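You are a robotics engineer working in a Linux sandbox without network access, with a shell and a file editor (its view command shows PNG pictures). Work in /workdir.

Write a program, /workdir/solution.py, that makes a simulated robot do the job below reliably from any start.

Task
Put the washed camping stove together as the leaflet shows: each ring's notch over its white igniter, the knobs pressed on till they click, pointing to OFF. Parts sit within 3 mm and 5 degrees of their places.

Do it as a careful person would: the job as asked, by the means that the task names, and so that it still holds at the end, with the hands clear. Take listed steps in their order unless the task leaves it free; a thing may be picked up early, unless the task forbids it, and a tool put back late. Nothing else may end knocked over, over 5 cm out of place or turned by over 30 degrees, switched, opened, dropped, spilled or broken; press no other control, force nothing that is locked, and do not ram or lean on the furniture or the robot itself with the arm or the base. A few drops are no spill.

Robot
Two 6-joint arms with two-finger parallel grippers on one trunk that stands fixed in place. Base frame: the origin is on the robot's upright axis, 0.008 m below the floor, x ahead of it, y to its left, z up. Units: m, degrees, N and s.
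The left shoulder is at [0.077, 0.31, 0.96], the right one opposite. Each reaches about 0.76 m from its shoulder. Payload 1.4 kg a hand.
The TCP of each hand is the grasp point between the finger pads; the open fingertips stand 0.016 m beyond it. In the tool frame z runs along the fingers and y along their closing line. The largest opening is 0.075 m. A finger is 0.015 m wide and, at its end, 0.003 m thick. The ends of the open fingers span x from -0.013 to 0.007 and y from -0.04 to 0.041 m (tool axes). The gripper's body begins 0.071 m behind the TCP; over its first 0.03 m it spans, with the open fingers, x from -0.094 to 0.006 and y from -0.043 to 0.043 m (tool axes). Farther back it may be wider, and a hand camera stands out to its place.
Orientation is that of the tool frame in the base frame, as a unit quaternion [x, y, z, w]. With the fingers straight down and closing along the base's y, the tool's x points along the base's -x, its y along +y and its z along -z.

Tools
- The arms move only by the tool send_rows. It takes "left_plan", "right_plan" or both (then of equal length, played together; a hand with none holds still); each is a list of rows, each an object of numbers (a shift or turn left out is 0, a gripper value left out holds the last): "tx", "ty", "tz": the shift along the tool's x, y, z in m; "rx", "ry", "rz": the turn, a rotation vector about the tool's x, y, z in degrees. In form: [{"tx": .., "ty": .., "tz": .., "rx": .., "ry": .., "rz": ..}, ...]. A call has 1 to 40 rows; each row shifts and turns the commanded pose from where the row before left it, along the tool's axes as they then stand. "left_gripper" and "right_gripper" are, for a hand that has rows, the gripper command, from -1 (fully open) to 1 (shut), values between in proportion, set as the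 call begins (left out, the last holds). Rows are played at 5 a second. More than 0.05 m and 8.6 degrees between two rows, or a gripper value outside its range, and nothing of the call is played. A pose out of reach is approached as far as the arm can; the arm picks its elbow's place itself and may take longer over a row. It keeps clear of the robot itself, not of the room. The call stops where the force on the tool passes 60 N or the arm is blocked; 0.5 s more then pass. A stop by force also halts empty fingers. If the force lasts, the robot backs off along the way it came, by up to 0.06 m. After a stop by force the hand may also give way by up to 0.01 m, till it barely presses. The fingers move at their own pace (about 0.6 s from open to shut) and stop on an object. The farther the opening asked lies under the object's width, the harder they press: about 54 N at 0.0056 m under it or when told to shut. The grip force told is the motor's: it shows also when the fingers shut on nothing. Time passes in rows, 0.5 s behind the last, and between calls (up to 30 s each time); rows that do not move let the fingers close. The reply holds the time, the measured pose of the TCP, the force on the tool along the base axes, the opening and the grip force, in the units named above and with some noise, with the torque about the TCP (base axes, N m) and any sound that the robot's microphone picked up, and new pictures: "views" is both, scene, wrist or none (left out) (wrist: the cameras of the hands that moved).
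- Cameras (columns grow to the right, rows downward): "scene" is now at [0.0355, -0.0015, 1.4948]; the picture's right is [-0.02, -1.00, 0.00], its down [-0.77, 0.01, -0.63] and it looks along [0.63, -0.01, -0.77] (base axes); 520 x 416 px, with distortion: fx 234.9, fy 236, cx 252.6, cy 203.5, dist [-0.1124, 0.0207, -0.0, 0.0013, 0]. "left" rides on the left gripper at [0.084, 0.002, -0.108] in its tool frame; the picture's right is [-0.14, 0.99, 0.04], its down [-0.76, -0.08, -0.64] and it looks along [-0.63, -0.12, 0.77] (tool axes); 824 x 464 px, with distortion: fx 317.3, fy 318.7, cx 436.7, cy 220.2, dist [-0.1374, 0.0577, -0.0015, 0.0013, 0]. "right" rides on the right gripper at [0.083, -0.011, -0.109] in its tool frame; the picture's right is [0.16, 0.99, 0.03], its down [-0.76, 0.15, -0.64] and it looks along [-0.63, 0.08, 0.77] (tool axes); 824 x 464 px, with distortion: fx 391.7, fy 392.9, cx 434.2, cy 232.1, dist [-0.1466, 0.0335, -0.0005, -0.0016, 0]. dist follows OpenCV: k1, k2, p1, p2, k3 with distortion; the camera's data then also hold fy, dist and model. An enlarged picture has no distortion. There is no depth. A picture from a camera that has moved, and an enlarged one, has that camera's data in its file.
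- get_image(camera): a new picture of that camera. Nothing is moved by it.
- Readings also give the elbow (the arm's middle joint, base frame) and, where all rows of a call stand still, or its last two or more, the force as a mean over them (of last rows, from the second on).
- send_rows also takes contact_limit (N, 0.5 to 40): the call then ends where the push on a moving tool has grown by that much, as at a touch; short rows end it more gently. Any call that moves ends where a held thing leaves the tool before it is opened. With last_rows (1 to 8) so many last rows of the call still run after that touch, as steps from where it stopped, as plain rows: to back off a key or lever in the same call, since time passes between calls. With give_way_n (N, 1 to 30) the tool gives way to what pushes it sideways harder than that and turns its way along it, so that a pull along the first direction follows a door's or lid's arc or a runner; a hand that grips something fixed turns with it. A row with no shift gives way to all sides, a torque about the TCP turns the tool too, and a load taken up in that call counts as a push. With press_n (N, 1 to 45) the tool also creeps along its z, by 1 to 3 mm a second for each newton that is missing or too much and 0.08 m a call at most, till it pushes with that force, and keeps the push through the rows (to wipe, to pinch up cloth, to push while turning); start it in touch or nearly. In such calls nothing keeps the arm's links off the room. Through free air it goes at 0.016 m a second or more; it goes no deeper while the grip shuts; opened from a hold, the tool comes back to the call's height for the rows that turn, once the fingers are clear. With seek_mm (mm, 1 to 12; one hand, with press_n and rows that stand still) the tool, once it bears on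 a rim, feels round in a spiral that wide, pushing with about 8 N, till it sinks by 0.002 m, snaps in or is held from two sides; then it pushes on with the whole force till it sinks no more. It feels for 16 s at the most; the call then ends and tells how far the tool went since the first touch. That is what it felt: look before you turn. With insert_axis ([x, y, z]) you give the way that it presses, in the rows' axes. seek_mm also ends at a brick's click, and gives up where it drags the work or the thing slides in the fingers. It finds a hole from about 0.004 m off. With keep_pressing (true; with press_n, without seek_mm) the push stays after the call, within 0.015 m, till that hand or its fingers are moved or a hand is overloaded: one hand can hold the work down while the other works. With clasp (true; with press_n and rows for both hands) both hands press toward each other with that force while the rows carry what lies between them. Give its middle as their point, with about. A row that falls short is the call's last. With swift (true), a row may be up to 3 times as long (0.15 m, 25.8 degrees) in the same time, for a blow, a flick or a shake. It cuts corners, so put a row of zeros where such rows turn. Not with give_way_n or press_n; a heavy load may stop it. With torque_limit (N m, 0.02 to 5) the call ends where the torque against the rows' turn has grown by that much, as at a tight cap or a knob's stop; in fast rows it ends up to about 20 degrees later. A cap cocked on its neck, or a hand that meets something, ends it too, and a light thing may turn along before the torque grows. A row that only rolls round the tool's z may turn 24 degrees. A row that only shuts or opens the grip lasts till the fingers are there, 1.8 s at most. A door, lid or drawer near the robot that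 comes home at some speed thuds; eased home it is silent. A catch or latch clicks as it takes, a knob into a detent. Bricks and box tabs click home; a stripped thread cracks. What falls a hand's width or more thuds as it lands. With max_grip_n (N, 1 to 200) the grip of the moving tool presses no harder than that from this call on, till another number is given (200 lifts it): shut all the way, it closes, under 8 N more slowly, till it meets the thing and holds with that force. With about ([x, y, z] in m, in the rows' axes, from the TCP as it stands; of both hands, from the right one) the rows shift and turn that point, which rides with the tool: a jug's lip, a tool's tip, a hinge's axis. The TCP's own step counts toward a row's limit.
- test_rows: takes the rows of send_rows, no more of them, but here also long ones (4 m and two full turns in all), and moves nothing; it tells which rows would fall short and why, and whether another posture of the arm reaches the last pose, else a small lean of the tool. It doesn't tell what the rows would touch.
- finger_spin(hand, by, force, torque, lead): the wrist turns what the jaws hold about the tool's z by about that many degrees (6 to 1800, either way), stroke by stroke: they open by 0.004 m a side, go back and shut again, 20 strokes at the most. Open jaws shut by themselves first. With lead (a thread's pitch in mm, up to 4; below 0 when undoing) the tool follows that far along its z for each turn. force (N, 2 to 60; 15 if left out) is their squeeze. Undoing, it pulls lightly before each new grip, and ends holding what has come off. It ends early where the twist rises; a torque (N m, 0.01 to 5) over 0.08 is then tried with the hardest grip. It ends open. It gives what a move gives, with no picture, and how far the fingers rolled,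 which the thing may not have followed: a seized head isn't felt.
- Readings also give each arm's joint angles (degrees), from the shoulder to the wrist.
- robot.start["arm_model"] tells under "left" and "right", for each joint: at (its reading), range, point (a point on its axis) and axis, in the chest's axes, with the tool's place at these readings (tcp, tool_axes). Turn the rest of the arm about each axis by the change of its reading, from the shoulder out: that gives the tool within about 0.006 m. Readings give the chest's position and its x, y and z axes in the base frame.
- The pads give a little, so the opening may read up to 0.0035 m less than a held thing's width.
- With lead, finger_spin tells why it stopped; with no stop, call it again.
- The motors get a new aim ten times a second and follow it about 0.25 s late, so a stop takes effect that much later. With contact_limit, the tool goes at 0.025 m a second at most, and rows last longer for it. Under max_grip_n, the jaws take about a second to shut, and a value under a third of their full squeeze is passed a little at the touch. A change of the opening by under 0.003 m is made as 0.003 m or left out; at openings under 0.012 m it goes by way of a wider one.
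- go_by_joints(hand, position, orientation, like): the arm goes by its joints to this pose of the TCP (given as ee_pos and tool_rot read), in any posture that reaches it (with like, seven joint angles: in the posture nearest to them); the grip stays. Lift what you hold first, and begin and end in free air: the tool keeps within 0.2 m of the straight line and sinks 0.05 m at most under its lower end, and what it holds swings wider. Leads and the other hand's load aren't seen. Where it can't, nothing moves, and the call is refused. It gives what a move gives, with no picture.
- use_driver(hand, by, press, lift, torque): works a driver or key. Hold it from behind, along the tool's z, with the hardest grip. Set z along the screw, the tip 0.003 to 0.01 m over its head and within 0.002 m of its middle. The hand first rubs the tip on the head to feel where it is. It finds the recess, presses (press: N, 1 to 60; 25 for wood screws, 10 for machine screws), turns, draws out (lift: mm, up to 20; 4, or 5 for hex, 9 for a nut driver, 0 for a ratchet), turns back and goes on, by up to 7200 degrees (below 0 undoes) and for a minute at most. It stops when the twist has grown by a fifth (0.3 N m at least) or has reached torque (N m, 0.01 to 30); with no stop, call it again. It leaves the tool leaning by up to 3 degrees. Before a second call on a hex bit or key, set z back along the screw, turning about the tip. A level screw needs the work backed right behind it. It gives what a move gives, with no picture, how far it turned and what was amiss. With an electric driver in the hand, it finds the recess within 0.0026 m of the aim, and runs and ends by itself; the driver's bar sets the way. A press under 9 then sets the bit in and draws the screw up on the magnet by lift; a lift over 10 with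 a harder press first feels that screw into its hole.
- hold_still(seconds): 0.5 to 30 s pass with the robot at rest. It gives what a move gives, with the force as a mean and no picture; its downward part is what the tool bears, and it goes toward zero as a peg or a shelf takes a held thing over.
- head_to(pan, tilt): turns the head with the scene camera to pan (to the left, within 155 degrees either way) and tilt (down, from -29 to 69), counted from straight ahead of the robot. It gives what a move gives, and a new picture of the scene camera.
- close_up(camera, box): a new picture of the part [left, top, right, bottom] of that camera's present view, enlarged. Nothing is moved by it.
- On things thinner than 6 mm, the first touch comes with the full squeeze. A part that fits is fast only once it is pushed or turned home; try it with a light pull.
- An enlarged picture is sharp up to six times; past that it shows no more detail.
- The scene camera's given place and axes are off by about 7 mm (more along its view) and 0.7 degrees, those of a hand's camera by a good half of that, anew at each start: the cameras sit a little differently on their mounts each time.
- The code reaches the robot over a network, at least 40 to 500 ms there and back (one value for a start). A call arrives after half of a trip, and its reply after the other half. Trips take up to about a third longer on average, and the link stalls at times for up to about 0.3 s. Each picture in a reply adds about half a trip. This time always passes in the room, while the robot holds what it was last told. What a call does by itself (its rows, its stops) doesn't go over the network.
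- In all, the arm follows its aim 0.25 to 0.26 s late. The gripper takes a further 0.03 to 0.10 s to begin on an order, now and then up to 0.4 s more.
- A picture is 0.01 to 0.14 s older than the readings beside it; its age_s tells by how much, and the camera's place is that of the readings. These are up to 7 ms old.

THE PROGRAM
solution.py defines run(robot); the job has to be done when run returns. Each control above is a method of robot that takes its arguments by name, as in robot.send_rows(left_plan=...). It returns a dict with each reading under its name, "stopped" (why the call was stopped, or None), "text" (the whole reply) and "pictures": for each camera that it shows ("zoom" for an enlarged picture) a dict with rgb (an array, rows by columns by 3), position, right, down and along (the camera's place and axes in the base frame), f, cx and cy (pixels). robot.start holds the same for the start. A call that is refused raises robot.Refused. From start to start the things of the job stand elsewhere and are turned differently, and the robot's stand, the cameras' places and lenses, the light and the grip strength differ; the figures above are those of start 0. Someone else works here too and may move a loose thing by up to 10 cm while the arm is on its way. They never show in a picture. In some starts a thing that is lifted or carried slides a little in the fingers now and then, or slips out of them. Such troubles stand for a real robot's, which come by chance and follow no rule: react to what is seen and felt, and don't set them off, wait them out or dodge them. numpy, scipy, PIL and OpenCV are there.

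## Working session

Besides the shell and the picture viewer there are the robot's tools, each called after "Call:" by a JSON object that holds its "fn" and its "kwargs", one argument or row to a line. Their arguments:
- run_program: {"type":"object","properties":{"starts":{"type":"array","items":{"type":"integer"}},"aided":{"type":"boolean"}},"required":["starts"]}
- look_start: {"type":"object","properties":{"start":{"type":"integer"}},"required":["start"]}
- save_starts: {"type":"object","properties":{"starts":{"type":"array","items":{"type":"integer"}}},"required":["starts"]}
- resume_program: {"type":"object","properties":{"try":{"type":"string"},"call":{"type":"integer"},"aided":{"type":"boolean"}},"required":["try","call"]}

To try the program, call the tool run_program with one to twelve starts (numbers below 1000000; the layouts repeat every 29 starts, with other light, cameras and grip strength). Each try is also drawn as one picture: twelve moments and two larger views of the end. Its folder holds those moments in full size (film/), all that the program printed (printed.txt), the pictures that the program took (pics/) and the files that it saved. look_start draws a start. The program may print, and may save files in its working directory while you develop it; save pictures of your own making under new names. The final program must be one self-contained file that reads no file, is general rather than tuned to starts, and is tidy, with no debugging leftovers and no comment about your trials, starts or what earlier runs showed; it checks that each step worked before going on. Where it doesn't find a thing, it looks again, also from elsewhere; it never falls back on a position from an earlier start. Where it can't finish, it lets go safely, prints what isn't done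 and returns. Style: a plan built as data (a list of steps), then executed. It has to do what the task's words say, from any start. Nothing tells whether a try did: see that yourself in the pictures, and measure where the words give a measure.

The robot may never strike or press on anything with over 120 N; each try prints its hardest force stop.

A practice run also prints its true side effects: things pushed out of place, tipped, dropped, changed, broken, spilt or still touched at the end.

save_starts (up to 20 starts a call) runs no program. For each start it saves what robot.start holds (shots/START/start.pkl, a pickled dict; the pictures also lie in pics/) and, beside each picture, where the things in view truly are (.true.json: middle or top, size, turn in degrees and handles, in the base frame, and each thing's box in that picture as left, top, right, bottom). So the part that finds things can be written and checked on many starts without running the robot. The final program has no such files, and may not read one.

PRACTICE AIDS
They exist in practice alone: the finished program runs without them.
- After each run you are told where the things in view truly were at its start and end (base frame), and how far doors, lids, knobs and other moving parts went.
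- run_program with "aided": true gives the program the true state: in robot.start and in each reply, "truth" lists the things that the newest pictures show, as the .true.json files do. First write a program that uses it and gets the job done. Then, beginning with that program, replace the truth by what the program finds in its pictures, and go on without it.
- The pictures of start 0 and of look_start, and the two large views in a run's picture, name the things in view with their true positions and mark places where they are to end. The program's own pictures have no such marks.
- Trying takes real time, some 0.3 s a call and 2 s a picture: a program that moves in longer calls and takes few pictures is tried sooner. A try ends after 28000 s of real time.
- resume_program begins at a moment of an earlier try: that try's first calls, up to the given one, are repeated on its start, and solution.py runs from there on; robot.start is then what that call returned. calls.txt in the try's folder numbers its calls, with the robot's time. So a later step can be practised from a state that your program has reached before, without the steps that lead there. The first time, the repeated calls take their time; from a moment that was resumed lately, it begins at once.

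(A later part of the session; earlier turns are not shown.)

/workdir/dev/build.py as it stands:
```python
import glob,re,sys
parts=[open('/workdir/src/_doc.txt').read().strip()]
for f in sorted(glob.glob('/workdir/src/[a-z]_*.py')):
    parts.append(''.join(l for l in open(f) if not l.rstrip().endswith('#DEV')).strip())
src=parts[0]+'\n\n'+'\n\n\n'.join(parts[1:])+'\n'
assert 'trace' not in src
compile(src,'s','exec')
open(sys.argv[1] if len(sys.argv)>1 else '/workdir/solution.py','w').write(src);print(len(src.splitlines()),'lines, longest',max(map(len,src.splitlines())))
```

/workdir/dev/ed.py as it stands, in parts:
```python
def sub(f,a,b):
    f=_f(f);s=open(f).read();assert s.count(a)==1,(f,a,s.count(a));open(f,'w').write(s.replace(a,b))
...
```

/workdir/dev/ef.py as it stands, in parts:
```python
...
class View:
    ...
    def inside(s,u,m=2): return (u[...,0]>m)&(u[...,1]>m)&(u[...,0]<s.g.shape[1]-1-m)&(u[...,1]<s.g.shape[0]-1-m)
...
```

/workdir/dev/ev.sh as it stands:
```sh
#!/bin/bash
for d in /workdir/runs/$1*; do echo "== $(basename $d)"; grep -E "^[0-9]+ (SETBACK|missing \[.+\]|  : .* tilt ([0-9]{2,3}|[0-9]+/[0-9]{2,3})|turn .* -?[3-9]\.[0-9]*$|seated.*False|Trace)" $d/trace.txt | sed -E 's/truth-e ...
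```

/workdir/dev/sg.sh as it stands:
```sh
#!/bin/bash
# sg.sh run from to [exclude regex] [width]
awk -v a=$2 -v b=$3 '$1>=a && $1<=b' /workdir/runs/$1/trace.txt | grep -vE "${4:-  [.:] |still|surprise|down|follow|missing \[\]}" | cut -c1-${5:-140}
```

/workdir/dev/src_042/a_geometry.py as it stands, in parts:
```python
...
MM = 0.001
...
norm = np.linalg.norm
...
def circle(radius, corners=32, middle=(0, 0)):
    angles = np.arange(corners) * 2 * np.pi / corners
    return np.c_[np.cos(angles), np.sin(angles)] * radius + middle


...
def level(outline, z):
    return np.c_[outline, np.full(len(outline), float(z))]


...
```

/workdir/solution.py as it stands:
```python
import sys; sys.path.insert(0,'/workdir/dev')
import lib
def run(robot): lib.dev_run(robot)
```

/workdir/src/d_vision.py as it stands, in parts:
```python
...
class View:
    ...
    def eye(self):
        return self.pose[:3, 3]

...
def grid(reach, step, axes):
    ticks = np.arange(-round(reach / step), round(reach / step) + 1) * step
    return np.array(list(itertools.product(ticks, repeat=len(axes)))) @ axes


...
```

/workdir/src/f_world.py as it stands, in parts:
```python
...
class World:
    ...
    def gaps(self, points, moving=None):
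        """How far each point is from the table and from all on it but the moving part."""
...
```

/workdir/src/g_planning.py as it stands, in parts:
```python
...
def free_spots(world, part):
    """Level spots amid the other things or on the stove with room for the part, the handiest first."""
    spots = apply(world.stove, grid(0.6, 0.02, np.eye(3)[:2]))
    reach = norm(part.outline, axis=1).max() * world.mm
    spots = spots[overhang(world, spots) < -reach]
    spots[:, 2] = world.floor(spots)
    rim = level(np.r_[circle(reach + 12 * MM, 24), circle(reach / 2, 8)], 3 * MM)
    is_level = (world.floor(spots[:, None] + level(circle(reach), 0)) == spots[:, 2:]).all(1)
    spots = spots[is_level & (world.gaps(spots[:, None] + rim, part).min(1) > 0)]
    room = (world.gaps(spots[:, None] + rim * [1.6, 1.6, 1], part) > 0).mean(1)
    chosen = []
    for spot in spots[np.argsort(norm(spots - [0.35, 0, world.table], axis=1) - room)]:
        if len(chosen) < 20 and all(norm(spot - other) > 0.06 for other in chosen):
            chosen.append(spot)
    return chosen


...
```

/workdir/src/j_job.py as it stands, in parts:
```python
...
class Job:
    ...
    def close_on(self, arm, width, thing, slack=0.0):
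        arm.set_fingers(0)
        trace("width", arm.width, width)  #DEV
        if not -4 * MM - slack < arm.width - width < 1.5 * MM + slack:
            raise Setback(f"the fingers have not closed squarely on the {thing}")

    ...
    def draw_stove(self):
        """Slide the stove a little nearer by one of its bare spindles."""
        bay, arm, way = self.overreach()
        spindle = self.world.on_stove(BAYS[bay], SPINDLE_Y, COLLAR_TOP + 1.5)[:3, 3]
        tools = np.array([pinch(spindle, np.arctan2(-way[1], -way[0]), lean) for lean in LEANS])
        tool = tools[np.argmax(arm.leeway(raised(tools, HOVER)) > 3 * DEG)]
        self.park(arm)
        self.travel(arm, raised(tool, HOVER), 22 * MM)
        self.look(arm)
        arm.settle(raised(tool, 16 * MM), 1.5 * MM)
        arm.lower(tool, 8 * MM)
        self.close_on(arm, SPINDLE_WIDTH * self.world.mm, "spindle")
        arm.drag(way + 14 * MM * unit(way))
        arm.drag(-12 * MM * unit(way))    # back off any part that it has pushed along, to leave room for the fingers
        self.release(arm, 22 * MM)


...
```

```bash
cd /workdir/dev && grep -n "def grid" -A8 ../src/a_geometry.py ../src/d_vision.py; python - <<'E'
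from ed import *
sub('j','COLLAR_TOP + 1.5)[:3, 3]','COLLAR_TOP + 2.5)[:3, 3]')
sub('j','''self.close_on(arm, SPINDLE_WIDTH * self.world.mm, "spindle")''','''self.close_on(arm, SPINDLE_WIDTH * self.world.mm + 4 * MM, "spindle or its collar", slack=3 * MM)''')
sub('g','''    rim = level(np.r_[circle(reach + 12 * MM, 24), circle(reach / 2, 8)], 3 * MM)
''','''    inside = grid(reach, 9 * MM, np.eye(2))
    disc = level(np.r_[circle(reach + 12 * MM, 24), inside[norm(inside, axis=1) < reach + 6 * MM]], 3 * MM)
''')
sub('g','world.gaps(spots[:, None] + rim, part).min(1) > 0','world.gaps(spots[:, None] + disc, part).min(1) > 0')
sub('g','room = (world.gaps(spots[:, None] + rim * [1.6, 1.6, 1], part) > 0).mean(1)','room = (world.gaps(spots[:, None] + level(circle(1.6 * reach + 0.02, 24), 3 * MM), part) > 0).mean(1)')
E
sed -n 1,97p ../src/a_geometry.py
```

```text
../src/d_vision.py:77:def grid(reach, step, axes):
../src/d_vision.py-78-    ticks = np.arange(-round(reach / step), round(reach / step) + 1) * step
../src/d_vision.py-79-    return np.array(list(itertools.product(ticks, repeat=len(axes)))) @ axes
../src/d_vision.py-80-
../src/d_vision.py-81-
../src/d_vision.py-82-def shifts(reach, step, axes=np.eye(3)[:2]):
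../src/d_vision.py-83-    return frame(origin=grid(reach, step, axes))
../src/d_vision.py-84-
../src/d_vision.py-85-
import contextlib
import copy
import functools
import itertools
import re
from dataclasses import dataclass, field, replace

import cv2
import numpy as np
from scipy.ndimage import maximum_filter1d, median_filter, uniform_filter1d
from scipy.signal import correlate
from scipy.spatial import ConvexHull
from scipy.spatial.transform import Rotation

MM = 0.001
DEG = np.pi / 180
UP = np.array([0.0, 0.0, 1.0])
inv = np.linalg.inv
norm = np.linalg.norm


# ---------------------------------------------------------------- geometry

def rotation(vectors):
    vectors = np.array(vectors, float)
    return Rotation.from_rotvec(vectors.reshape(-1, 3)).as_matrix().reshape(*vectors.shape, 3)


def rotation_vector(matrix):
    return Rotation.from_matrix(matrix[:3, :3]).as_rotvec()


def frame(axes=np.eye(3), origin=(0, 0, 0)):
    poses = np.tile(np.eye(4), (*np.broadcast_shapes(np.shape(axes)[:-2], np.shape(origin)[:-1]), 1, 1))
    poses[..., :3, :3], poses[..., :3, 3] = axes, origin
    return poses


def upright(origin, yaw=0.0):
    return frame(rotation(np.multiply.outer(yaw, UP)), origin)


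def raised(poses, height):
    return frame(origin=np.multiply.outer(height, UP)) @ poses


def apply(poses, points):
    origins = poses[..., None, :3, 3] if poses.ndim > 2 else poses[:3, 3]
    return np.asarray(points, float) @ poses[..., :3, :3].swapaxes(-1, -2) + origins


def nudged(poses, steps):
    """Each pose shifted by its step[:3] and turned by step[3:] about its own origin, in outer axes."""
    return frame(rotation(steps[..., 3:]) @ poses[..., :3, :3], poses[..., :3, 3] + steps[..., :3])


def offset(start, end):
    """The step that nudges one pose into another."""
    return np.r_[end[:3, 3] - start[:3, 3], rotation_vector(end[:3, :3] @ start[:3, :3].T)]


def yaw_of(pose):
    return np.arctan2(pose[1, 0] - pose[0, 1], pose[0, 0] + pose[1, 1])


def tilt_of(pose):
    return np.arccos(np.clip(pose[2, 2], -1, 1))


def wrapped(angle, period=2 * np.pi):
    return (angle + period / 2) % period - period / 2


def unit(vectors):
    return vectors / (norm(vectors, axis=-1, keepdims=True) + 1e-12)


def dot(a, b):
    return np.einsum("...i,...i->...", a, b)


def circle(radius, corners=32, middle=(0, 0)):
    angles = np.arange(corners) * 2 * np.pi / corners
    return np.c_[np.cos(angles), np.sin(angles)] * radius + middle


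def rectangle(x0, x1, y0, y1):
    return np.array([[x0, y0], [x1, y0], [x1, y1], [x0, y1]], float)


def level(outline, z):
    return np.c_[outline, np.full(len(outline), float(z))]


def distance(start, end):
    """How far apart two poses are, with a turn counted as its arc at a hand's length."""
    return norm(offset(start, end) * [1, 1, 1, 0.15, 0.15, 0.15])
```

```bash
cd /workdir && dev/sg.sh 051_start34 470 770 "  [.:] |still|surprise|follow|missing|stove [LR]|down|margin|lead|side" 150 | head -80
```

```text
472 spot support [sh 0.94 q 0.89 n 162] moved (-1.8 -0.9 2.3 -0.1 0.0 -0.0) truth-est [ 0.7 -0.9 -2.6] yaw -0.4 tilt 0/0.2
474 spot support [sh 0.84 q 0.80 n 151] moved (1.9 -9.1 2.5 -0.0 -0.2 -0.7) truth-est [-1.1  8.1 -5.1] yaw 0.3 tilt 0/0.4
484 width 0.0085 0.008111
490 hold support [sh 0.73 q 0.69 n 118] moved (-0.9 -0.6 -0.9 -0.4 1.2 0.4) truth-est [-0.4  7.2 -2.7] yaw 0.4 tilt 2/2.4
490 rose 0.02036
492 hold support [sh 0.68 q 0.60 n 102] moved (-4.5 -1.0 -3.7 -1.4 5.9 0.0) truth-est [ 0.5 -0.5 -1.5] yaw 0.3 tilt 5/5.4
501 hold support [sh 0.85 q 0.76 n 106] moved (-8.5 -2.0 -6.0 -2.0 8.4 -0.1) truth-est [ 1.5 -0.4 -1.6] yaw -0.3 tilt 8/7.8
501 SETBACK the support has slid too far in the fingers
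515 leg support 2 right lean 55 w 8.1 open 20 head -0 from [ 0.71 -0.16] to [0.66 0.07] last True
518 spot support [sh 0.93 q 0.89 n 170] moved (3.7 0.6 4.0 -0.0 -0.3 0.1) truth-est [-4.4  0.5 -5.4] yaw 0.0 tilt 0/0.5
520 spot support [sh 0.90 q 0.85 n 147] moved (-0.8 -0.7 -1.1 0.0 0.0 -0.1) truth-est [-3.5  1.2 -4.2] yaw 0.1 tilt 0/0.5
529 width 0.0085 0.008111
533 hold support [sh 0.74 q 0.71 n 121] moved (0.6 0.0 0.2 -0.0 -0.2 -0.3) truth-est [-2.4  1.5 -5.5] yaw -0.1 tilt 2/1.3
533 rose 0.01628
535 hold support [sh 0.73 q 0.68 n 119] moved (0.0 -0.1 -0.0 -0.1 0.0 0.0) truth-est [-0.7 -0.4 -2. ] yaw -0.2 tilt 1/1.3
542 hold support [sh 0.72 q 0.67 n 107] moved (-0.1 0.0 -0.1 -0.0 0.1 -0.1) truth-est [ 0.5 -0.4 -1.8] yaw -0.1 tilt 0/0.4
549 hold support [sh 0.74 q 0.64 n 100] moved (-0.1 -0.1 -0.1 -0.1 0.2 0.1) truth-est [-0.5  0.5 -1.5] yaw 0.1 tilt 0/0.1
549 foot 0.0005636 (0.2 -0.8 0.4 -0.0 0.1 -0.1)
555 spot support [sh 0.76 q 0.70 n 101] moved (-0.9 -0.1 0.6 0.1 -0.1 0.0) truth-est [ 0.7  0.8 -1.6] yaw -0.0 tilt 0/0.1
555 seated support (-0.9 -0.1 0.6 0.1 -0.1 0.0) True
557 turn large ring 0.6287
564 leg support 1 left lean 55 w 8.1 open 20 head -0 from [0.65 0.7 ] to [0.62 0.24] last True
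567 spot support [sh 0.97 q 0.93 n 143] moved (-2.3 -0.6 2.4 -0.0 -0.0 0.0) truth-est [ 1.5 -1.4 -2.8] yaw -0.5 tilt 0/0.2
569 spot support [sh 0.90 q 0.86 n 166] moved (2.1 -11.3 4.1 0.0 -0.4 -0.9) truth-est [-0.3  9.9 -6.9] yaw 0.4 tilt 0/0.6
579 width 0.0085 0.008111
585 hold support [sh 0.65 q 0.62 n 101] moved (-9.6 -2.3 -8.6 -2.5 11.5 0.2) truth-est [-2.2 12.  -5.9] yaw 0.6 tilt 12/11.9
585 rose 0.02446
587 hold support [sh 0.91 q 0.86 n 133] moved (-33.6 -8.4 -20.5 -8.4 35.0 -0.8) truth-est [ 0.  -0.5 -1. ] yaw -0.6 tilt 34/33.5
587 SETBACK the support has slid too far in the fingers
600 leg support 1 left lean 55 w 8.1 open 20 head -0 from [0.63 0.7 ] to [0.62 0.24] last True
603 spot support [sh 0.96 q 0.90 n 171] moved (-1.8 -0.6 2.9 -0.0 -0.0 0.0) truth-est [ 1.7 -0.9 -3.3] yaw 0.3 tilt 0/0.2
605 spot support [sh 0.90 q 0.86 n 160] moved (1.6 -6.5 2.1 -0.0 -0.2 -0.6) truth-est [ 0.2  5.6 -5.4] yaw 0.9 tilt 0/0.4
612 width 0.0085 0.008111
618 hold support [sh 0.74 q 0.71 n 119] moved (-1.2 -0.5 -1.5 -0.1 1.4 -0.1) truth-est [-0.3  6.5 -3.2] yaw 0.5 tilt 2/1.9
618 rose 0.02374
620 hold support [sh 0.65 q 0.59 n 106] moved (-4.5 -1.0 -3.8 -1.2 5.1 0.0) truth-est [ 1.2 -0.2 -1.5] yaw 0.1 tilt 5/4.7
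626 hold support [sh 0.66 q 0.61 n 100] moved (-0.2 -0.1 -0.3 -0.1 0.4 -0.1) truth-est [ 0.8 -0.1 -2.2] yaw -0.1 tilt 1/0.6
634 seek (0.1 0.5 3.9 -0.4 -1.2 -0.1)
636 hold support [sh 0.58 q 0.53 n 85] moved (-0.9 -0.2 -0.8 -0.4 1.7 -0.0) truth-est [ 0.9  1.1 -3.2] yaw 0.2 tilt 1/1.0
636 foot 0.004877 (-0.7 -0.4 3.1 -1.0 0.3 -0.2)
638 hold support [sh 0.64 q 0.59 n 94] moved (-0.6 -0.2 -0.5 -0.2 0.4 0.0) truth-est [ 1.7  1.  -2.1] yaw 0.3 tilt 2/2.1
641 hold support [sh 0.68 q 0.61 n 96] moved (-2.9 -0.7 -2.4 -0.8 3.1 -0.0) truth-est [ 1.4 -0.3 -2.1] yaw 0.1 tilt 4/3.3
644 hold support [sh 0.81 q 0.74 n 89] moved (-3.5 -0.9 -3.2 -1.2 4.6 0.0) truth-est [ 1.6  0.2 -1.6] yaw 0.1 tilt 5/4.2
644 SETBACK the support has slid too far in the fingers
659 leg support 1 left lean 50 w 8.1 open 20 head -0 from [0.62 0.7 ] to [0.62 0.24] last True
662 spot support [sh 0.95 q 0.90 n 155] moved (-1.7 -0.2 2.9 -0.0 -0.0 0.0) truth-est [ 1.  -1.6 -3.3] yaw 0.1 tilt 0/0.2
664 spot support [sh 0.94 q 0.90 n 178] moved (1.9 -10.4 3.4 -0.1 -0.3 -0.9) truth-est [-0.7  8.8 -6.7] yaw 0.9 tilt 0/0.5
675 width 0.0085 0.008111
681 hold support [sh 0.75 q 0.71 n 121] moved (-10.0 -1.2 -9.5 -1.2 12.0 0.5) truth-est [-0.4  8.2 -4.8] yaw 0.8 tilt 13/12.4
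681 rose 0.02362
683 hold support [sh 0.96 q 0.90 n 135] moved (-35.9 -8.8 -21.1 -8.5 36.8 -1.1) truth-est [ 1.4 -1.4 -1.1] yaw -0.6 tilt 35/35.0
683 SETBACK the support has slid too far in the fingers
696 leg support 1 left lean 45 w 8.1 open 20 head -0 from [0.59 0.7 ] to [0.62 0.24] last True
699 spot support [sh 0.94 q 0.90 n 149] moved (-1.9 -0.4 2.8 0.0 0.0 0.0) truth-est [ 1.  -1.1 -3.2] yaw -0.3 tilt 0/0.2
701 spot support [sh 0.95 q 0.91 n 183] moved (1.9 -8.9 3.1 -0.0 -0.3 -0.8) truth-est [-0.7  7.8 -6.3] yaw 0.5 tilt 0/0.5
718 width 0.0083 0.008111
722 hold support [sh 0.84 q 0.80 n 143] moved (-8.7 0.1 -5.2 0.7 8.3 -0.2) truth-est [-0.2  9.  -5.5] yaw 1.1 tilt 10/9.3
722 rose 0.01762
724 hold support [sh 0.19 q 0.14 n 33] moved (-0.6 0.7 0.2 0.6 0.5 -0.0) truth-est [-14.1  -2.5 -17.1] yaw -0.6 tilt 28/0.2
733 hold support [sh 0.82 q 0.75 n 132] moved (-1.0 -0.3 -2.6 -0.3 0.9 0.1) truth-est [ 0.8  0.7 -2.5] yaw 0.0 tilt 2/0.4
742 hold support [sh 0.72 q 0.67 n 110] moved (-5.3 -1.6 -4.0 -1.6 6.4 -0.3) truth-est [ 0.4  1.4 -1.6] yaw 0.1 tilt 8/6.0
747 hold support [sh 0.68 q 0.63 n 108] moved (-3.3 -1.0 -2.4 -1.1 3.8 -0.0) truth-est [ 1.5  0.  -2. ] yaw -0.1 tilt 6/3.9
759 hold support [sh 0.78 q 0.71 n 112] moved (1.4 0.5 1.1 0.3 -1.4 0.5) truth-est [ 1.4  0.3 -2. ] yaw -0.4 tilt 0/1.4
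759 foot 0.002707 (0.4 -0.1 1.0 0.3 -1.3 0.4)
764 spot support [sh 0.82 q 0.75 n 115] moved (-2.2 -0.1 -0.5 0.0 -0.2 0.1) truth-est [ 3.5  0.2 -0.5] yaw -0.1 tilt 0/0.3
764 seated support (-2.2 -0.1 -0.5 0.0 -0.2 0.1) True
766 turn small ring 6.401
```

Call:
{"fn": "run_program", "kwargs": {
  "starts": [50,58,59,60,62,65,66,67,69,71,81,79],
  "aided": true
}}

```text
start 50: the program ran to its end; ended at 1237 s after 1048 calls; force stops 0; side effects: none; picture: runs/052_start50/film.png
truly, at the start (base frame, m): medium burner ring middle [0.546, -0.283, 0.746], turned -63.0 degrees; medium burner cap middle [0.488, 0.142, 0.738], turned 80.0 degrees; pan support middle [0.589, 0.425, 0.756], turned 106.0 degrees; small burner ring middle [0.46, -0.36, 0.746], turned 149.0 degrees; small burner cap middle [0.493, -0.209, 0.738], turned 11.0 degrees; pan support middle [0.802, 0.351, 0.756], turned 1.0 degrees; large burner ring middle [0.495, 0.267, 0.746], turned 143.0 degrees; large burner cap middle [0.468, -0.034, 0.738], turned -96.0 degrees; pan support middle [0.707, -0.465, 0.756], turned 0.0 degrees; stove knob middle [0.513, 0.079, 0.746], turned 114.0 degrees; stove knob middle [0.678, -0.332, 0.746], turned 102.0 degrees; stove knob middle [0.503, -0.103, 0.746], turned 155.0 degrees
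truly, at the end (base frame, m): medium burner ring middle [0.694, 0.185, 0.803], turned -96.0 degrees; medium burner cap middle [0.695, 0.185, 0.815], turned 46.0 degrees; pan support middle [0.694, 0.185, 0.811], turned 83.0 degrees; small burner ring middle [0.677, 0.023, 0.803], turned -96.0 degrees; small burner cap middle [0.676, 0.022, 0.815], turned 15.0 degrees; pan support middle [0.677, 0.023, 0.811], turned -6.0 degrees; large burner ring middle [0.658, -0.139, 0.803], turned -97.0 degrees; large burner cap middle [0.658, -0.139, 0.815], turned -57.0 degrees; pan support middle [0.658, -0.139, 0.811], turned -6.0 degrees; stove knob middle [0.569, 0.199, 0.809], turned -96.0 degrees; stove knob middle [0.532, -0.125, 0.809], turned -95.0 degrees; stove knob middle [0.551, 0.037, 0.809], turned -96.0 degrees
The stove is put together.
cpu 98

start 58: the program ran to its end; ended at 1030 s after 861 calls; force stops 0; side effects: none; picture: runs/052_start58/film.png
truly, at the start (base frame, m): medium burner ring middle [0.492, 0.27, 0.76], turned -93.0 degrees; medium burner cap middle [0.449, 0.019, 0.753], turned -111.0 degrees; pan support middle [0.608, 0.555, 0.769], turned -28.0 degrees; small burner ring middle [0.549, -0.299, 0.76], turned -165.0 degrees; small burner cap middle [0.405, -0.358, 0.753], turned 18.0 degrees; pan support middle [0.744, 0.464, 0.769], turned 139.0 degrees; large burner ring middle [0.487, -0.423, 0.76], turned 15.0 degrees; large burner cap middle [0.452, 0.11, 0.753], turned -72.0 degrees; pan support middle [0.696, -0.331, 0.769], turned 121.0 degrees; stove knob middle [0.492, 0.177, 0.76], turned 113.0 degrees; stove knob middle [0.391, -0.196, 0.76], turned -54.0 degrees; stove knob middle [0.42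, -0.095, 0.76], turned -20.0 degrees
truly, at the end (base frame, m): medium burner ring middle [0.696, 0.21, 0.812], turned -98.0 degrees; medium burner cap middle [0.695, 0.21, 0.823], turned -119.0 degrees; pan support middle [0.697, 0.21, 0.82], turned -98.0 degrees; small burner ring middle [0.676, 0.061, 0.812], turned -98.0 degrees; small burner cap middle [0.677, 0.061, 0.823], turned 100.0 degrees; pan support middle [0.675, 0.062, 0.82], turned 82.0 degrees; large burner ring middle [0.654, -0.087, 0.812], turned -98.0 degrees; large burner cap middle [0.654, -0.087, 0.823], turned -95.0 degrees; pan support middle [0.655, -0.086, 0.82], turned 82.0 degrees; stove knob middle [0.581, 0.226, 0.818], turned -97.0 degrees; stove knob middle [0.54, -0.07, 0.818], turned -98.0 degrees; stove knob middle [0.561, 0.078, 0.818], turned -98.0 degrees
The stove is put together.
cpu 86

start 59: the program ran to its end; ended at 1143 s after 723 calls; force stops 0; side effects: none; picture: runs/052_start59/film.png
truly, at the start (base frame, m): medium burner ring middle [0.354, -0.348, 0.753], turned 162.0 degrees; medium burner cap middle [0.458, 0.187, 0.746], turned 78.0 degrees; pan support middle [0.596, 0.345, 0.763], turned 107.0 degrees; small burner ring middle [0.473, 0.428, 0.753], turned 25.0 degrees; small burner cap middle [0.422, -0.095, 0.746], turned -74.0 degrees; pan support middle [0.798, 0.283, 0.763], turned 94.0 degrees; large burner ring middle [0.355, -0.263, 0.753], turned 169.0 degrees; large burner cap middle [0.542, -0.463, 0.746], turned -27.0 degrees; pan support middle [0.677, -0.412, 0.763], turned 172.0 degrees; stove knob middle [0.423, 0.133, 0.753], turned -176.0 degrees; stove knob middle [0.449, -0.323, 0.753], turned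 -75.0 degrees; stove knob middle [0.414, 0.048, 0.753], turned 91.0 degrees; camping stove middle [0.615, -0.021, 0.778], turned -101.0 degrees
truly, at the end (base frame, m): medium burner ring middle [0.668, 0.126, 0.806], turned -101.0 degrees; medium burner cap middle [0.668, 0.126, 0.818], turned 22.0 degrees; pan support middle [0.667, 0.127, 0.814], turned 79.0 degrees; small burner ring middle [0.637, -0.025, 0.806], turned -101.0 degrees; small burner cap middle [0.637, -0.024, 0.818], turned -25.0 degrees; pan support middle [0.638, -0.025, 0.814], turned 79.0 degrees; large burner ring middle [0.607, -0.177, 0.806], turned -101.0 degrees; large burner cap middle [0.607, -0.178, 0.818], turned 23.0 degrees; pan support middle [0.607, -0.177, 0.814], turned 169.0 degrees; stove knob middle [0.55, 0.149, 0.813], turned -101.0 degrees; stove knob middle [0.49, -0.154, 0.813], turned -101.0 degrees; stove knob middle [0.52, -0.002, 0.813], turned -101.0 degrees
The stove is put together.
cpu 67

start 60: the program ran to its end; ended at 1064 s after 912 calls; force stops 0; side effects: none; picture: runs/052_start60/film.png
truly, at the start (base frame, m): medium burner ring middle [0.414, -0.067, 0.745], turned 67.0 degrees; medium burner cap middle [0.393, 0.187, 0.737], turned 2.0 degrees; pan support middle [0.442, 0.634, 0.756], turned -179.0 degrees; small burner ring middle [0.429, -0.164, 0.745], turned 171.0 degrees; small burner cap middle [0.457, -0.313, 0.737], turned 43.0 degrees; pan support middle [0.66, 0.648, 0.756], turned 26.0 degrees; large burner ring middle [0.521, -0.162, 0.745], turned 20.0 degrees; large burner cap middle [0.397, 0.303, 0.737], turned -139.0 degrees; pan support middle [0.695, -0.119, 0.756], turned -71.0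 degrees; stove knob middle [0.434, 0.498, 0.745], turned -21.0 degrees; stove knob middle [0.409, 0.09, 0.745], turned -85.0 degrees; stove knob middle [0.652, -0.249, 0.745], turned 137.0 degrees; camping stove middle [0.608, 0.205, 0.772], turned -87.0 degrees
truly, at the end (base frame, m): medium burner ring middle [0.622, 0.373, 0.803], turned -87.0 degrees; medium burner cap middle [0.622, 0.372, 0.816], turned -41.0 degrees; pan support middle [0.63, 0.206, 0.812], turned -178.0 degrees; small burner ring middle [0.629, 0.206, 0.803], turned -88.0 degrees; small burner cap middle [0.629, 0.206, 0.816], turned 135.0 degrees; pan support middle [0.624, 0.373, 0.812], turned 3.0 degrees; large burner ring middle [0.637, 0.039, 0.803], turned -88.0 degrees; large burner cap middle [0.636, 0.04, 0.816], turned 133.0 degrees; pan support middle [0.637, 0.038, 0.812], turned -87.0 degrees; stove knob middle [0.493, 0.368, 0.81], turned -87.0 degrees; stove knob middle [0.5, 0.2, 0.81], turned -88.0 degrees; stove knob middle [0.507, 0.033, 0.81], turned -88.0 degrees
The stove is put together.
cpu 98

start 62: the program ran to its end; ended at 1123 s after 763 calls; force stops 0; side effects: none; picture: runs/052_start62/film.png
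truly, at the start (base frame, m): medium burner ring middle [0.334, -0.265, 0.754], turned 37.0 degrees; medium burner cap middle [0.51, 0.167, 0.747], turned 154.0 degrees; pan support middle [0.56, 0.371, 0.764], turned -86.0 degrees; small burner ring middle [0.541, -0.566, 0.754], turned 174.0 degrees; small burner cap middle [0.395, -0.367, 0.747], turned -106.0 degrees; pan support middle [0.727, 0.28, 0.764], turned -175.0 degrees; large burner ring middle [0.41, -0.57, 0.754], turned -110.0 degrees; large burner cap middle [0.448, 0.023, 0.747], turned -166.0 degrees; pan support middle [0.547, -0.441, 0.764], turned 171.0 degrees; stove knob middle [0.586, 0.202, 0.754], turned -48.0 degrees; stove knob middle [0.515, 0.225, 0.754], turned -34.0 degrees; stove knob middle [0.392, -0.19, 0.754], turned -18.0 degrees
truly, at the end (base frame, m): medium burner cap middle [0.68, 0.048, 0.819], turned 96.0 degrees; pan support middle [0.679, 0.048, 0.815], turned -104.0 degrees; small burner cap middle [0.642, -0.1, 0.819], turned -14.0 degrees; pan support middle [0.642, -0.1, 0.815], turned 166.0 degrees; large burner ring middle [0.605, -0.248, 0.807], turned -104.0 degrees; large burner cap middle [0.605, -0.248, 0.819], turned 165.0 degrees; pan support middle [0.607, -0.249, 0.815], turned 166.0 degrees; stove knob middle [0.527, -0.072, 0.813], turned -104.0 degrees; stove knob middle [0.564, 0.077, 0.813], turned -104.0 degrees; stove knob middle [0.491, -0.22, 0.813], turned -104.0 degrees
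The stove is put together.
cpu 98

start 65: the program ran to its end; ended at 960 s after 816 calls; force stops 0; side effects: none; picture: runs/052_start65/film.png
truly, at the start (base frame, m): medium burner ring middle [0.474, -0.177, 0.744], turned -82.0 degrees; medium burner cap middle [0.393, 0.1, 0.736], turned -90.0 degrees; pan support middle [0.44, 0.554, 0.754], turned -70.0 degrees; small burner ring middle [0.341, 0.378, 0.744], turned -124.0 degrees; small burner cap middle [0.438, -0.091, 0.736], turned -174.0 degrees; pan support middle [0.614, 0.503, 0.754], turned -18.0 degrees; large burner ring middle [0.356, 0.198, 0.744], turned 22.0 degrees; large burner cap middle [0.352, 0.295, 0.736], turned -99.0 degrees; pan support middle [0.712, -0.181, 0.754], turned 128.0 degrees; stove knob middle [0.414, -0.152, 0.744], turned -111.0 degrees; stove knob middle [0.54, -0.381, 0.744], turned 143.0 degrees; stove knob middle [0.397, -0.001, 0.744], turned 37.0 degrees; camping stove middle [0.593, 0.154, 0.77], turned -82.0 degrees
truly, at the end (base frame, m): medium burner ring middle [0.59, 0.319, 0.801], turned -82.0 degrees; medium burner cap middle [0.59, 0.319, 0.814], turned -128.0 degrees; pan support middle [0.591, 0.319, 0.81], turned -82.0 degrees; small burner ring middle [0.612, 0.155, 0.801], turned -82.0 degrees; small burner cap middle [0.612, 0.154, 0.814], turned 179.0 degrees; pan support middle [0.613, 0.154, 0.81], turned 7.0 degrees; large burner ring middle [0.635, -0.01, 0.801], turned -83.0 degrees; large burner cap middle [0.635, -0.009, 0.814], turned -137.0 degrees; pan support middle [0.634, -0.01, 0.81], turned 98.0 degrees; stove knob middle [0.485, 0.138, 0.808], turned -83.0 degrees; stove knob middle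 [0.507, -0.026, 0.808], turned -83.0 degrees; stove knob middle [0.464, 0.302, 0.808], turned -83.0 degrees
The stove is put together.
cpu 82

start 66: the program ran to its end; ended at 905 s after 753 calls; force stops 0; side effects: none; picture: runs/052_start66/film.png
truly, at the start (base frame, m): medium burner ring middle [0.392, -0.311, 0.756], turned -7.0 degrees; medium burner cap middle [0.335, 0.024, 0.749], turned 51.0 degrees; pan support middle [0.401, 0.562, 0.766], turned -145.0 degrees; small burner ring middle [0.47, 0.366, 0.756], turned 153.0 degrees; small burner cap middle [0.329, 0.249, 0.749], turned -80.0 degrees; pan support middle [0.7, 0.459, 0.766], turned -174.0 degrees; large burner ring middle [0.412, -0.414, 0.756], turned -152.0 degrees; large burner cap middle [0.334, -0.088, 0.749], turned 163.0 degrees; pan support middle [0.605, -0.354, 0.766], turned -50.0 degrees; stove knob middle [0.326, -0.191, 0.756], turned 163.0 degrees; stove knob middle [0.315, 0.116, 0.756], turned -86.0 degrees; stove knob middle [0.472, -0.192, 0.756], turned -91.0 degrees; camping stove middle [0.544, 0.087, 0.781], turned -89.0 degrees
truly, at the end (base frame, m): medium burner ring middle [0.564, 0.242, 0.81], turned -89.0 degrees; medium burner cap middle [0.564, 0.242, 0.822], turned 51.0 degrees; pan support middle [0.564, 0.242, 0.818], turned -179.0 degrees; small burner ring middle [0.567, 0.087, 0.81], turned -89.0 degrees; small burner cap middle [0.567, 0.087, 0.822], turned -20.0 degrees; pan support middle [0.566, 0.087, 0.818], turned -179.0 degrees; large burner ring middle [0.57, -0.067, 0.81], turned -89.0 degrees; large burner cap middle [0.57, -0.067, 0.822], turned -137.0 degrees; pan support middle [0.569, -0.067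, 0.818], turned 1.0 degrees; stove knob middle [0.447, 0.086, 0.816], turned -90.0 degrees; stove knob middle [0.445, 0.24, 0.816], turned -89.0 degrees; stove knob middle [0.45, -0.069, 0.816], turned -89.0 degrees
The stove is put together.
cpu 65

start 67: the program ran to its end; ended at 1115 s after 829 calls; force stops 0; side effects: none; picture: runs/052_start67/film.png
truly, at the start (base frame, m): medium burner ring middle [0.503, -0.19, 0.75], turned 76.0 degrees; medium burner cap middle [0.364, 0.411, 0.742], turned 4.0 degrees; pan support middle [0.372, 0.567, 0.761], turned -100.0 degrees; small burner ring middle [0.356, 0.168, 0.75], turned 1.0 degrees; small burner cap middle [0.345, 0.057, 0.742], turned -85.0 degrees; pan support middle [0.563, 0.546, 0.761], turned -6.0 degrees; large burner ring middle [0.391, -0.294, 0.75], turned 80.0 degrees; large burner cap middle [0.36, -0.079, 0.742], turned -40.0 degrees; pan support middle [0.702, -0.235, 0.761], turned 4.0 degrees; stove knob middle [0.335, 0.274, 0.75], turned -77.0 degrees; stove knob middle [0.408, -0.368, 0.75], turned -147.0 degrees; stove knob middle [0.567, -0.276, 0.75], turned 141.0 degrees; camping stove middle [0.57, 0.141, 0.777], turned -85.0 degrees
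truly, at the end (base frame, m): medium burner ring middle [0.58, 0.31, 0.808], turned -85.0 degrees; medium burner cap middle [0.58, 0.31, 0.821], turned 54.0 degrees; pan support middle [0.58, 0.31, 0.817], turned -175.0 degrees; small burner ring middle [0.596, 0.143, 0.808], turned -85.0 degrees; small burner cap middle [0.596, 0.143, 0.821], turned -5.0 degrees; pan support middle [0.595, 0.143, 0.817], turned 5.0 degrees; large burner ring middle [0.61, -0.022, 0.808], turned -85.0 degrees; large burner cap middle [0.61, -0.022, 0.821], turned 11.0 degrees; pan support middle [0.609, -0.023, 0.817], turned 5.0 degrees; stove knob middle [0.452, 0.299, 0.815], turned -85.0 degrees; stove knob middle [0.481, -0.034, 0.815], turned -85.0 degrees; stove knob middle [0.466, 0.132, 0.815], turned -85.0 degrees
The stove is put together.
cpu 101

start 69: the program ran to its end; ended at 915 s after 748 calls; force stops 0; side effects: none; picture: runs/052_start69/film.png
truly, at the start (base frame, m): medium burner ring middle [0.339, -0.281, 0.756], turned 146.0 degrees; medium burner cap middle [0.368, -0.132, 0.748], turned 100.0 degrees; pan support middle [0.475, 0.317, 0.767], turned -15.0 degrees; small burner ring middle [0.464, -0.395, 0.756], turned -72.0 degrees; small burner cap middle [0.421, 0.128, 0.748], turned -163.0 degrees; pan support middle [0.749, 0.28, 0.767], turned -16.0 degrees; large burner ring middle [0.52, 0.466, 0.756], turned 158.0 degrees; large burner cap middle [0.347, -0.385, 0.748], turned -100.0 degrees; pan support middle [0.62, -0.426, 0.767], turned 117.0 degrees; stove knob middle [0.43, -0.342, 0.756], turned -61.0 degrees; stove knob middle [0.351, -0.033, 0.756], turned -121.0 degrees; stove knob middle [0.366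, -0.559, 0.756], turned 6.0 degrees; camping stove middle [0.578, -0.047, 0.783], turned -98.0 degrees
truly, at the end (base frame, m): medium burner ring middle [0.626, 0.116, 0.814], turned -97.0 degrees; medium burner cap middle [0.626, 0.116, 0.827], turned 107.0 degrees; pan support middle [0.604, -0.05, 0.823], turned -98.0 degrees; small burner ring middle [0.604, -0.049, 0.814], turned -98.0 degrees; small burner cap middle [0.604, -0.049, 0.827], turned -140.0 degrees; pan support middle [0.625, 0.115, 0.823], turned -8.0 degrees; large burner ring middle [0.58, -0.216, 0.814], turned -98.0 degrees; large burner cap middle [0.58, -0.217, 0.827], turned -153.0 degrees; pan support middle [0.58, -0.217, 0.823], turned 82.0 degrees; stove knob middle [0.474, -0.032, 0.821], turned -98.0 degrees; stove knob middle [0.497, 0.134, 0.821], turned -98.0 degrees; stove knob middle [0.451, -0.198, 0.821], turned -98.0 degrees
The stove is put together.
cpu 72

start 71: the program ran to its end; ended at 951 s after 759 calls; force stops 0; side effects: none; picture: runs/052_start71/film.png
truly, at the start (base frame, m): medium burner ring middle [0.369, -0.491, 0.758], turned 129.0 degrees; medium burner cap middle [0.385, -0.012, 0.75], turned -85.0 degrees; pan support middle [0.499, 0.402, 0.768], turned -15.0 degrees; small burner ring middle [0.45, 0.285, 0.758], turned -32.0 degrees; small burner cap middle [0.343, -0.152, 0.75], turned 154.0 degrees; pan support middle [0.771, 0.398, 0.768], turned -76.0 degrees; large burner ring middle [0.417, -0.318, 0.758], turned -119.0 degrees; large burner cap middle [0.437, 0.206, 0.75], turned -108.0 degrees; pan support middle [0.623, -0.319, 0.768], turned -129.0 degrees; stove knob middle [0.476, -0.384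, 0.758], turned 173.0 degrees; stove knob middle [0.411, 0.056, 0.758], turned -156.0 degrees; stove knob middle [0.357, -0.249, 0.758], turned -84.0 degrees; camping stove middle [0.605, 0.036, 0.784], turned -95.0 degrees
truly, at the end (base frame, m): medium burner ring middle [0.645, 0.195, 0.814], turned -95.0 degrees; medium burner cap middle [0.646, 0.195, 0.827], turned -90.0 degrees; pan support middle [0.629, 0.033, 0.822], turned -96.0 degrees; small burner ring middle [0.63, 0.034, 0.814], turned -95.0 degrees; small burner cap middle [0.63, 0.033, 0.827], turned -151.0 degrees; pan support middle [0.645, 0.195, 0.822], turned -96.0 degrees; large burner ring middle [0.614, -0.127, 0.814], turned -96.0 degrees; large burner cap middle [0.614, -0.128, 0.827], turned -127.0 degrees; pan support middle [0.613, -0.128, 0.822], turned -95.0 degrees; stove knob middle [0.489, -0.115, 0.821], turned -95.0 degrees; stove knob middle [0.52, 0.207, 0.821], turned -95.0 degrees; stove knob middle [0.504, 0.046, 0.821], turned -96.0 degrees
The stove is put together.
cpu 67

start 81: the program ran to its end; ended at 829 s after 683 calls; force stops 0; side effects: none; picture: runs/052_start81/film.png
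truly, at the start (base frame, m): medium burner ring middle [0.304, -0.355, 0.758], turned 155.0 degrees; medium burner cap middle [0.398, -0.032, 0.752], turned 25.0 degrees; pan support middle [0.471, 0.325, 0.767], turned 18.0 degrees; small burner ring middle [0.331, -0.173, 0.758], turned -131.0 degrees; small burner cap middle [0.383, -0.319, 0.752], turned -173.0 degrees; pan support middle [0.71, 0.239, 0.767], turned -73.0 degrees; large burner ring middle [0.552, -0.381, 0.758], turned -114.0 degrees; large burner cap middle [0.392, 0.114, 0.752], turned 60.0 degrees; pan support middle [0.669, -0.412, 0.767], turned -16.0 degrees; stove knob middle [0.392, 0.227, 0.758], turned -4.0 degrees; stove knob middle [0.553, 0.183, 0.758], turned -110.0 degrees; stove knob middle [0.373, -0.423, 0.758], turned -164.0 degrees; camping stove middle [0.575, -0.081, 0.781], turned -99.0 degrees
truly, at the end (base frame, m): medium burner cap middle [0.619, 0.059, 0.82], turned 2.0 degrees; pan support middle [0.619, 0.058, 0.816], turned -9.0 degrees; small burner cap middle [0.596, -0.084, 0.82], turned 148.0 degrees; pan support middle [0.596, -0.085, 0.816], turned -99.0 degrees; large burner ring middle [0.573, -0.227, 0.809], turned -99.0 degrees; large burner cap middle [0.573, -0.227, 0.82], turned 21.0 degrees; pan support middle [0.574, -0.227, 0.816], turned -9.0 degrees; stove knob middle [0.508, 0.077, 0.814], turned -99.0 degrees; stove knob middle [0.485, -0.066, 0.814], turned -99.0 degrees; stove knob middle [0.462, -0.21, 0.814], turned -99.0 degrees
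The stove is put together.
cpu 68

start 79: the program ran to its end; ended at 1136 s after 914 calls; force stops 0; side effects: none; picture: runs/052_start79/film.png
truly, at the start (base frame, m): medium burner ring middle [0.546, -0.283, 0.746], turned -63.0 degrees; medium burner cap middle [0.488, 0.142, 0.738], turned 80.0 degrees; pan support middle [0.589, 0.425, 0.756], turned 106.0 degrees; small burner ring middle [0.46, -0.36, 0.746], turned 149.0 degrees; small burner cap middle [0.493, -0.209, 0.738], turned 11.0 degrees; pan support middle [0.802, 0.351, 0.756], turned 1.0 degrees; large burner ring middle [0.495, 0.267, 0.746], turned 143.0 degrees; large burner cap middle [0.468, -0.034, 0.738], turned -96.0 degrees; pan support middle [0.707, -0.465, 0.756], turned 0.0 degrees; stove knob middle [0.513, 0.079, 0.746], turned 114.0 degrees; stove knob middle [0.678, -0.332, 0.746], turned 102.0 degrees; stove knob middle [0.503, -0.103, 0.746], turned 155.0 degrees
truly, at the end (base frame, m): medium burner ring middle [0.682, 0.158, 0.803], turned -92.0 degrees; medium burner cap middle [0.682, 0.159, 0.815], turned 93.0 degrees; pan support middle [0.681, 0.158, 0.811], turned 88.0 degrees; small burner ring middle [0.675, -0.004, 0.803], turned -94.0 degrees; small burner cap middle [0.674, -0.005, 0.815], turned 36.0 degrees; pan support middle [0.674, -0.004, 0.811], turned -2.0 degrees; large burner ring middle [0.669, -0.168, 0.803], turned -92.0 degrees; large burner cap middle [0.668, -0.168, 0.815], turned -69.0 degrees; pan support middle [0.668, -0.167, 0.811], turned -2.0 degrees; stove knob middle [0.555, 0.163, 0.809], turned -92.0 degrees; stove knob middle [0.543, -0.163, 0.809], turned -92.0 degrees; stove knob middle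 [0.549, 0.0, 0.809], turned -92.0 degrees
The stove is put together.
cpu 86
```

```bash
cd /workdir; dev/ev.sh 052 130 16; cp -r src dev/src_052; python dev/build.py /tmp/s.py; awk 'length>126{print FILENAME": "FNR": "length}' /tmp/s.py; wc /tmp/s.py
```

```text
== 052_start50
491 the left arm : the held thing left the tool
508 the medium cap is not where it was
663 the left arm : the held thing left the tool
694 the left arm : the held thing left the tool
== 052_start58
== 052_start59
== 052_start60
613 the support does not come up
636 : support [ 0.74 -0.08 0.76] [-6. -1.7 -0.5] tilt 28/27.8
== 052_start62
55 missing ['small ring']
145 missing ['small ring']
193 missing ['small ring']
203 the small ring can't be brought to its place
== 052_start65
261 the medium cap is not where it was
442 something holds the left hand back
== 052_start66
526 the left arm : the held thing left the tool
== 052_start67
516 the support has slid too far in the fingers
== 052_start69
162 the large ring is not where it was
== 052_start71
== 052_start79
== 052_start81
2142 lines, longest 128
/tmp/s.py: 820: 128
  2142  13444 108117 /tmp/s.py
```

```bash
cd /workdir && dev/sg.sh 052_start60 585 640 "still|surprise|follow|missing|stove [LR]|margin|lead|side|  : |down" 130 | head -52
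```

```text
585   . L 1 lag (0.0 2.7 1.1 0.1 -0.3 0.3) F [-0. -0.  0.] w 0.0081   
586   . L 1 lag (-0.8 1.6 -0.2 0.1 -0.2 0.1) F [-1. -0.  0.] w 0.0204 {'left_gripper': 0.4643367957604546}  
587   . L 6 lag (-1.9 0.8 5.5 0.1 -0.4 0.1) F [ 0. -0. -1.] w 0.0204   
588   . L 5 lag (-0.9 1.2 -1.4 0.2 0.1 0.1) F [-4. -0. -1.] w 0.0204   
589 spot support [sh 0.73 q 0.67 n 79] moved (0.8 -0.6 -0.3 0.1 -0.1 0.2) truth-est [ 0.7  1.4 -0.7] yaw -0.2 tilt 0/0.2
589 seated support (0.8 -0.6 -0.3 0.1 -0.1 0.2) True
591 turn medium ring 0.2611
592   . L 28 lag (-2.9 -2.3 1.9 -0.0 -0.3 0.5) F [1. 1. 0.] w 0.0204   
596 leg support 2 right lean 50 w 8.1 open 20 head -0 from [ 0.69 -0.12] to [0.64 0.04] last True
597   . R 39 lag (0.9 3.6 -1.0 0.1 0.0 0.3) F [-2. -0.  0.] w 0.0204 {'right_gripper': 0.4643367957604546}  
599 spot support [sh 0.86 q 0.80 n 152] moved (-1.2 0.6 1.7 0.2 0.1 0.1) truth-est [ 0.  -0.7 -1.5] yaw 0.2 tilt 0/0.2
600   . R 6 lag (-2.8 1.4 -6.3 0.2 0.8 0.1) F [1. 0. 0.] w 0.0204   
601 spot support [sh 0.85 q 0.78 n 145] moved (0.4 -0.3 -0.1 0.0 -0.0 0.0) truth-est [-0.3 -0.4 -1.4] yaw 0.1 tilt 0/0.2
602   . R 2 lag (-1.4 1.4 -1.4 0.2 0.3 -0.0) F [ 3.  2. -0.] w 0.0204   
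603   . R 2 lag (-0.6 2.7 -3.6 0.2 0.3 -0.2) F [-1. -0.  1.] w 0.0204   
604   . R 2 lag (1.6 2.8 0.4 0.4 -0.2 0.0) F [-3. -1.  1.] w 0.0204   
605   . R 1 lag (1.1 3.5 1.7 0.4 -0.6 0.0) F [-0. -1.  0.] w 0.0204   
606   . R 1 lag (0.2 2.8 0.9 0.4 -0.2 -0.1) F [ 0. -0. -1.] w 0.0081 {'right_gripper': 1.0}  
606 width 0.0081 0.008087
607   . R 6 lag (22.7 1.9 43.7 1.7 -6.6 0.0) F [ 4.  2. -5.] w 0.0081   
608   . R 4 lag (26.3 3.5 64.9 2.5 -7.6 -0.3) F [ 4.  3. -8.] w 0.0081   
609   . R 4 lag (39.0 6.4 89.0 4.2 -12.0 -0.4) F [  3.   3. -10.] w 0.0081   
610   . R 4 lag (48.7 9.5 111.9 5.6 -15.8 -0.4) F [ -2.   1. -11.] w 0.0081   
611   . R 4 lag (56.1 11.3 131.5 6.8 -19.0 -0.6) F [  6.   4. -15.] w 0.0085   
612   . R 3 lag (59.9 12.3 144.3 7.5 -21.0 -0.4) F [  3.   2. -14.] w 0.0085   
613 hold support [sh 0.79 q 0.71 n 129] moved (0.4 -2.1 0.2 -2.5 -0.7 0.0) truth-est [-0.9  3.2  0.3] yaw -0.1 tilt 5/4.6
613 rose 0.006105
613 SETBACK the support does not come up
614   . R 8 lag (21.6 12.9 65.3 3.9 -9.4 0.9) F [ 0. -1. -3.] w 0.0081   
615   . R 9 lag (10.4 2.5 24.8 1.6 -4.2 0.3) F [ 0.  0. -1.] w 0.0081   
617   . R 2 lag (11.6 3.0 21.2 1.0 -3.7 -0.2) F [ 4.  2. -2.] w 0.0081   
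618   . R 1 lag (6.2 1.7 12.1 0.5 -1.9 -0.2) F [ 4.  1. -1.] w 0.0163 {'right_gripper': 0.5706666666666667}  
619   . R 7 lag (0.8 -0.1 7.5 0.2 -0.5 -0.1) F [-0.  0. -1.] w 0.0163   
620   . R 44 lag (-39.1 17.1 8.0 3.7 1.5 -6.7) F [ 1. -1.  1.] w 0.0163   
621   . R 44 lag (-1.8 1.1 -0.1 0.4 0.1 -0.3) F [ 1. -1.  0.] w 0.0163   
635 news [ 0.74 -0.1   0.75] [0.37]
636 fallen support [ 0.74 -0.1   0.73] 2.37:0.85/272/28
636 leg support 2 right lean 55 w 8.1 open 20 head -0 from [ 0.74 -0.08] to [0.63 0.03] last True
637   . R 34 lag (-0.5 1.8 -0.7 0.2 0.3 0.2) F [2. 0. 0.] w 0.02 {'right_gripper': 0.4643367957604546}  
639 spot support [sh 0.91 q 0.82 n 148] moved (-0.1 1.3 0.8 0.1 -0.0 -0.0) truth-est [-5.8 -3.  -1.3] yaw -1.0 tilt 28/27.8
640   . R 10 lag (-0.9 2.9 -4.4 -0.1 0.3 -0.1) F [-5. -0.  1.] w 0.02   
```

```bash
cd /workdir && dev/sg.sh 052_start62 193 222 "still|surprise|follow|stove [LR]|side|  : [^s]|: support|down|  \. " 130 | head -30; dev/sg.sh 052_start65 425 445 "still|surprise|follow|missing|stove [LR]|margin|lead|side|  : |down" 130 | head -30
```

```text
193 lead small ring [ 0.65 -0.09  0.79] [sh 0.21 q 0.11 n 23]
193   : small cap [ 0.4  -0.36  0.74] None truth-est [-0.2 -0.7 -0.4] yaw 0.0 tilt 0/0.3
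193 missing ['small ring']
199 lead small ring [0.18 0.62 0.74] [sh 0.17 q 0.12 n 21]
200 lead small ring [0.3  0.28 0.74] [sh 0.16 q 0.06 n 18]
201 lead small ring [ 0.58 -0.22  0.79] [sh 0.23 q 0.11 n 21]
202 lead small ring [ 0.65 -0.09  0.79] [sh 0.11 q 0.07 n 11]
202 news [0.3  0.28 0.75] [0.48]
202 fallen small ring [0.3  0.28 0.74] 0.00:0.00/0/0
202 news [0.75 0.55 0.75] [0.34]
203 fallen small ring [0.75 0.55 0.74] 1.32:0.79/54/51
203 SETBACK the small ring can't be brought to its place
211 lead small ring [ 0.55 -0.56  0.74] [sh 0.98 q 0.92 n 107]
211   : small cap [ 0.4  -0.36  0.74] None truth-est [-0.2 -0.6 -0.3] yaw 0.0 tilt 0/0.3
211   : small ring [ 0.55 -0.56  0.74] None truth-est [ 1.3  0.2 -0.4] yaw -0.2 tilt 0/0.1
211 missing []
211 margin 0.003
211 leg small ring 1 right lean 40 w 37.4 open 49 head 120 from [ 0.55 -0.56] to [ 0.65 -0.09] last True
214 spot small ring [sh 1.00 q 0.94 n 113] moved (0.2 -0.2 1.3 -0.1 -0.1 0.0) truth-est [ 1.1  0.4 -1.7] yaw -0.2 tilt 0/0.1
217 spot small ring [sh 0.97 q 0.92 n 100] moved (0.4 -0.1 0.2 -0.0 0.0 0.0) truth-est [ 0.7  0.5 -2. ] yaw -0.2 tilt 0/0.0
425   . L 23 lag (-0.8 -0.6 -3.1 -0.3 0.2 -0.2) F [-0.  1.  0.] w 0.02 {'left_gripper': 0.4669733328060578}  
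426 spot support [sh 0.92 q 0.83 n 158] moved (-0.7 0.0 2.0 -0.0 0.2 0.1) truth-est [-2.3 -0.6 -1.1] yaw -0.2 tilt 0/0.1
427   . L 4 lag (-2.2 -1.1 -4.2 -0.3 0.4 -0.1) F [1. 1. 0.] w 0.02   
428 spot support [sh 0.94 q 0.85 n 166] moved (-0.1 -0.2 -0.0 0.0 -0.0 0.0) truth-est [-2.3 -0.4 -1.1] yaw -0.2 tilt 0/0.2
429   . L 2 lag (-2.0 -0.3 -1.8 -0.2 0.3 -0.0) F [-2. -1. -1.] w 0.02   
430   . L 2 lag (-2.4 -0.7 -5.2 -0.4 0.4 -0.1) F [ 1. -1.  1.] w 0.02   
431   . L 2 lag (-1.5 -0.7 -3.5 -0.2 0.2 -0.0) F [ 1. -1.  0.] w 0.02   
432   . L 1 lag (-1.9 -0.7 -3.5 -0.1 0.4 -0.0) F [ 2. -1.  0.] w 0.0082 {'left_gripper': 1.0}  
432 width 0.0082 0.007989
433   . L 6 lag (14.0 11.9 28.4 1.0 -4.6 0.5) F [ 0. -2. -6.] w 0.0082   
434   . L 4 lag (14.8 12.2 46.6 0.8 -5.7 0.6) F [ 2. -3. -8.] w 0.0082   
435   . L 4 lag (27.4 14.8 67.8 1.2 -9.9 0.3) F [  3.  -2. -11.] w 0.0083   
436   . L 4 lag (36.6 16.6 84.1 1.5 -13.1 0.2) F [  4.  -1. -12.] w 0.0085   
437   . L 2 lag (36.0 18.8 81.8 1.5 -13.3 0.3) F [  5.  -1. -10.] w 0.0086   
439 hold support [sh 0.18 q 0.11 n 31] moved (-0.9 0.2 0.3 -0.1 0.5 0.2) truth-est [-2.2 -1.6 -4.4] yaw -0.3 tilt 10/1.1
439 rose 0.01946
440   . L 27 lag (8.5 -2.9 9.1 -0.4 -2.3 0.8) F [-1. -0. -1.] w 0.0078   
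442 hold support [sh 0.76 q 0.72 n 119] moved (-14.8 -3.3 -13.6 -3.2 20.4 -1.8) truth-est [-0.2  1.  -0.6] yaw 0.3 tilt 10/9.5
442 SETBACK something holds the left hand back
443   . L 10 lag (6.2 -0.2 23.5 -0.5 -3.5 0.4) F [-3.  2. -3.] w 0.0078   
444   . L 34 lag (6.7 1.4 12.2 1.0 -2.7 -0.8) F [ 1.  0. -2.] w 0.0078   
```

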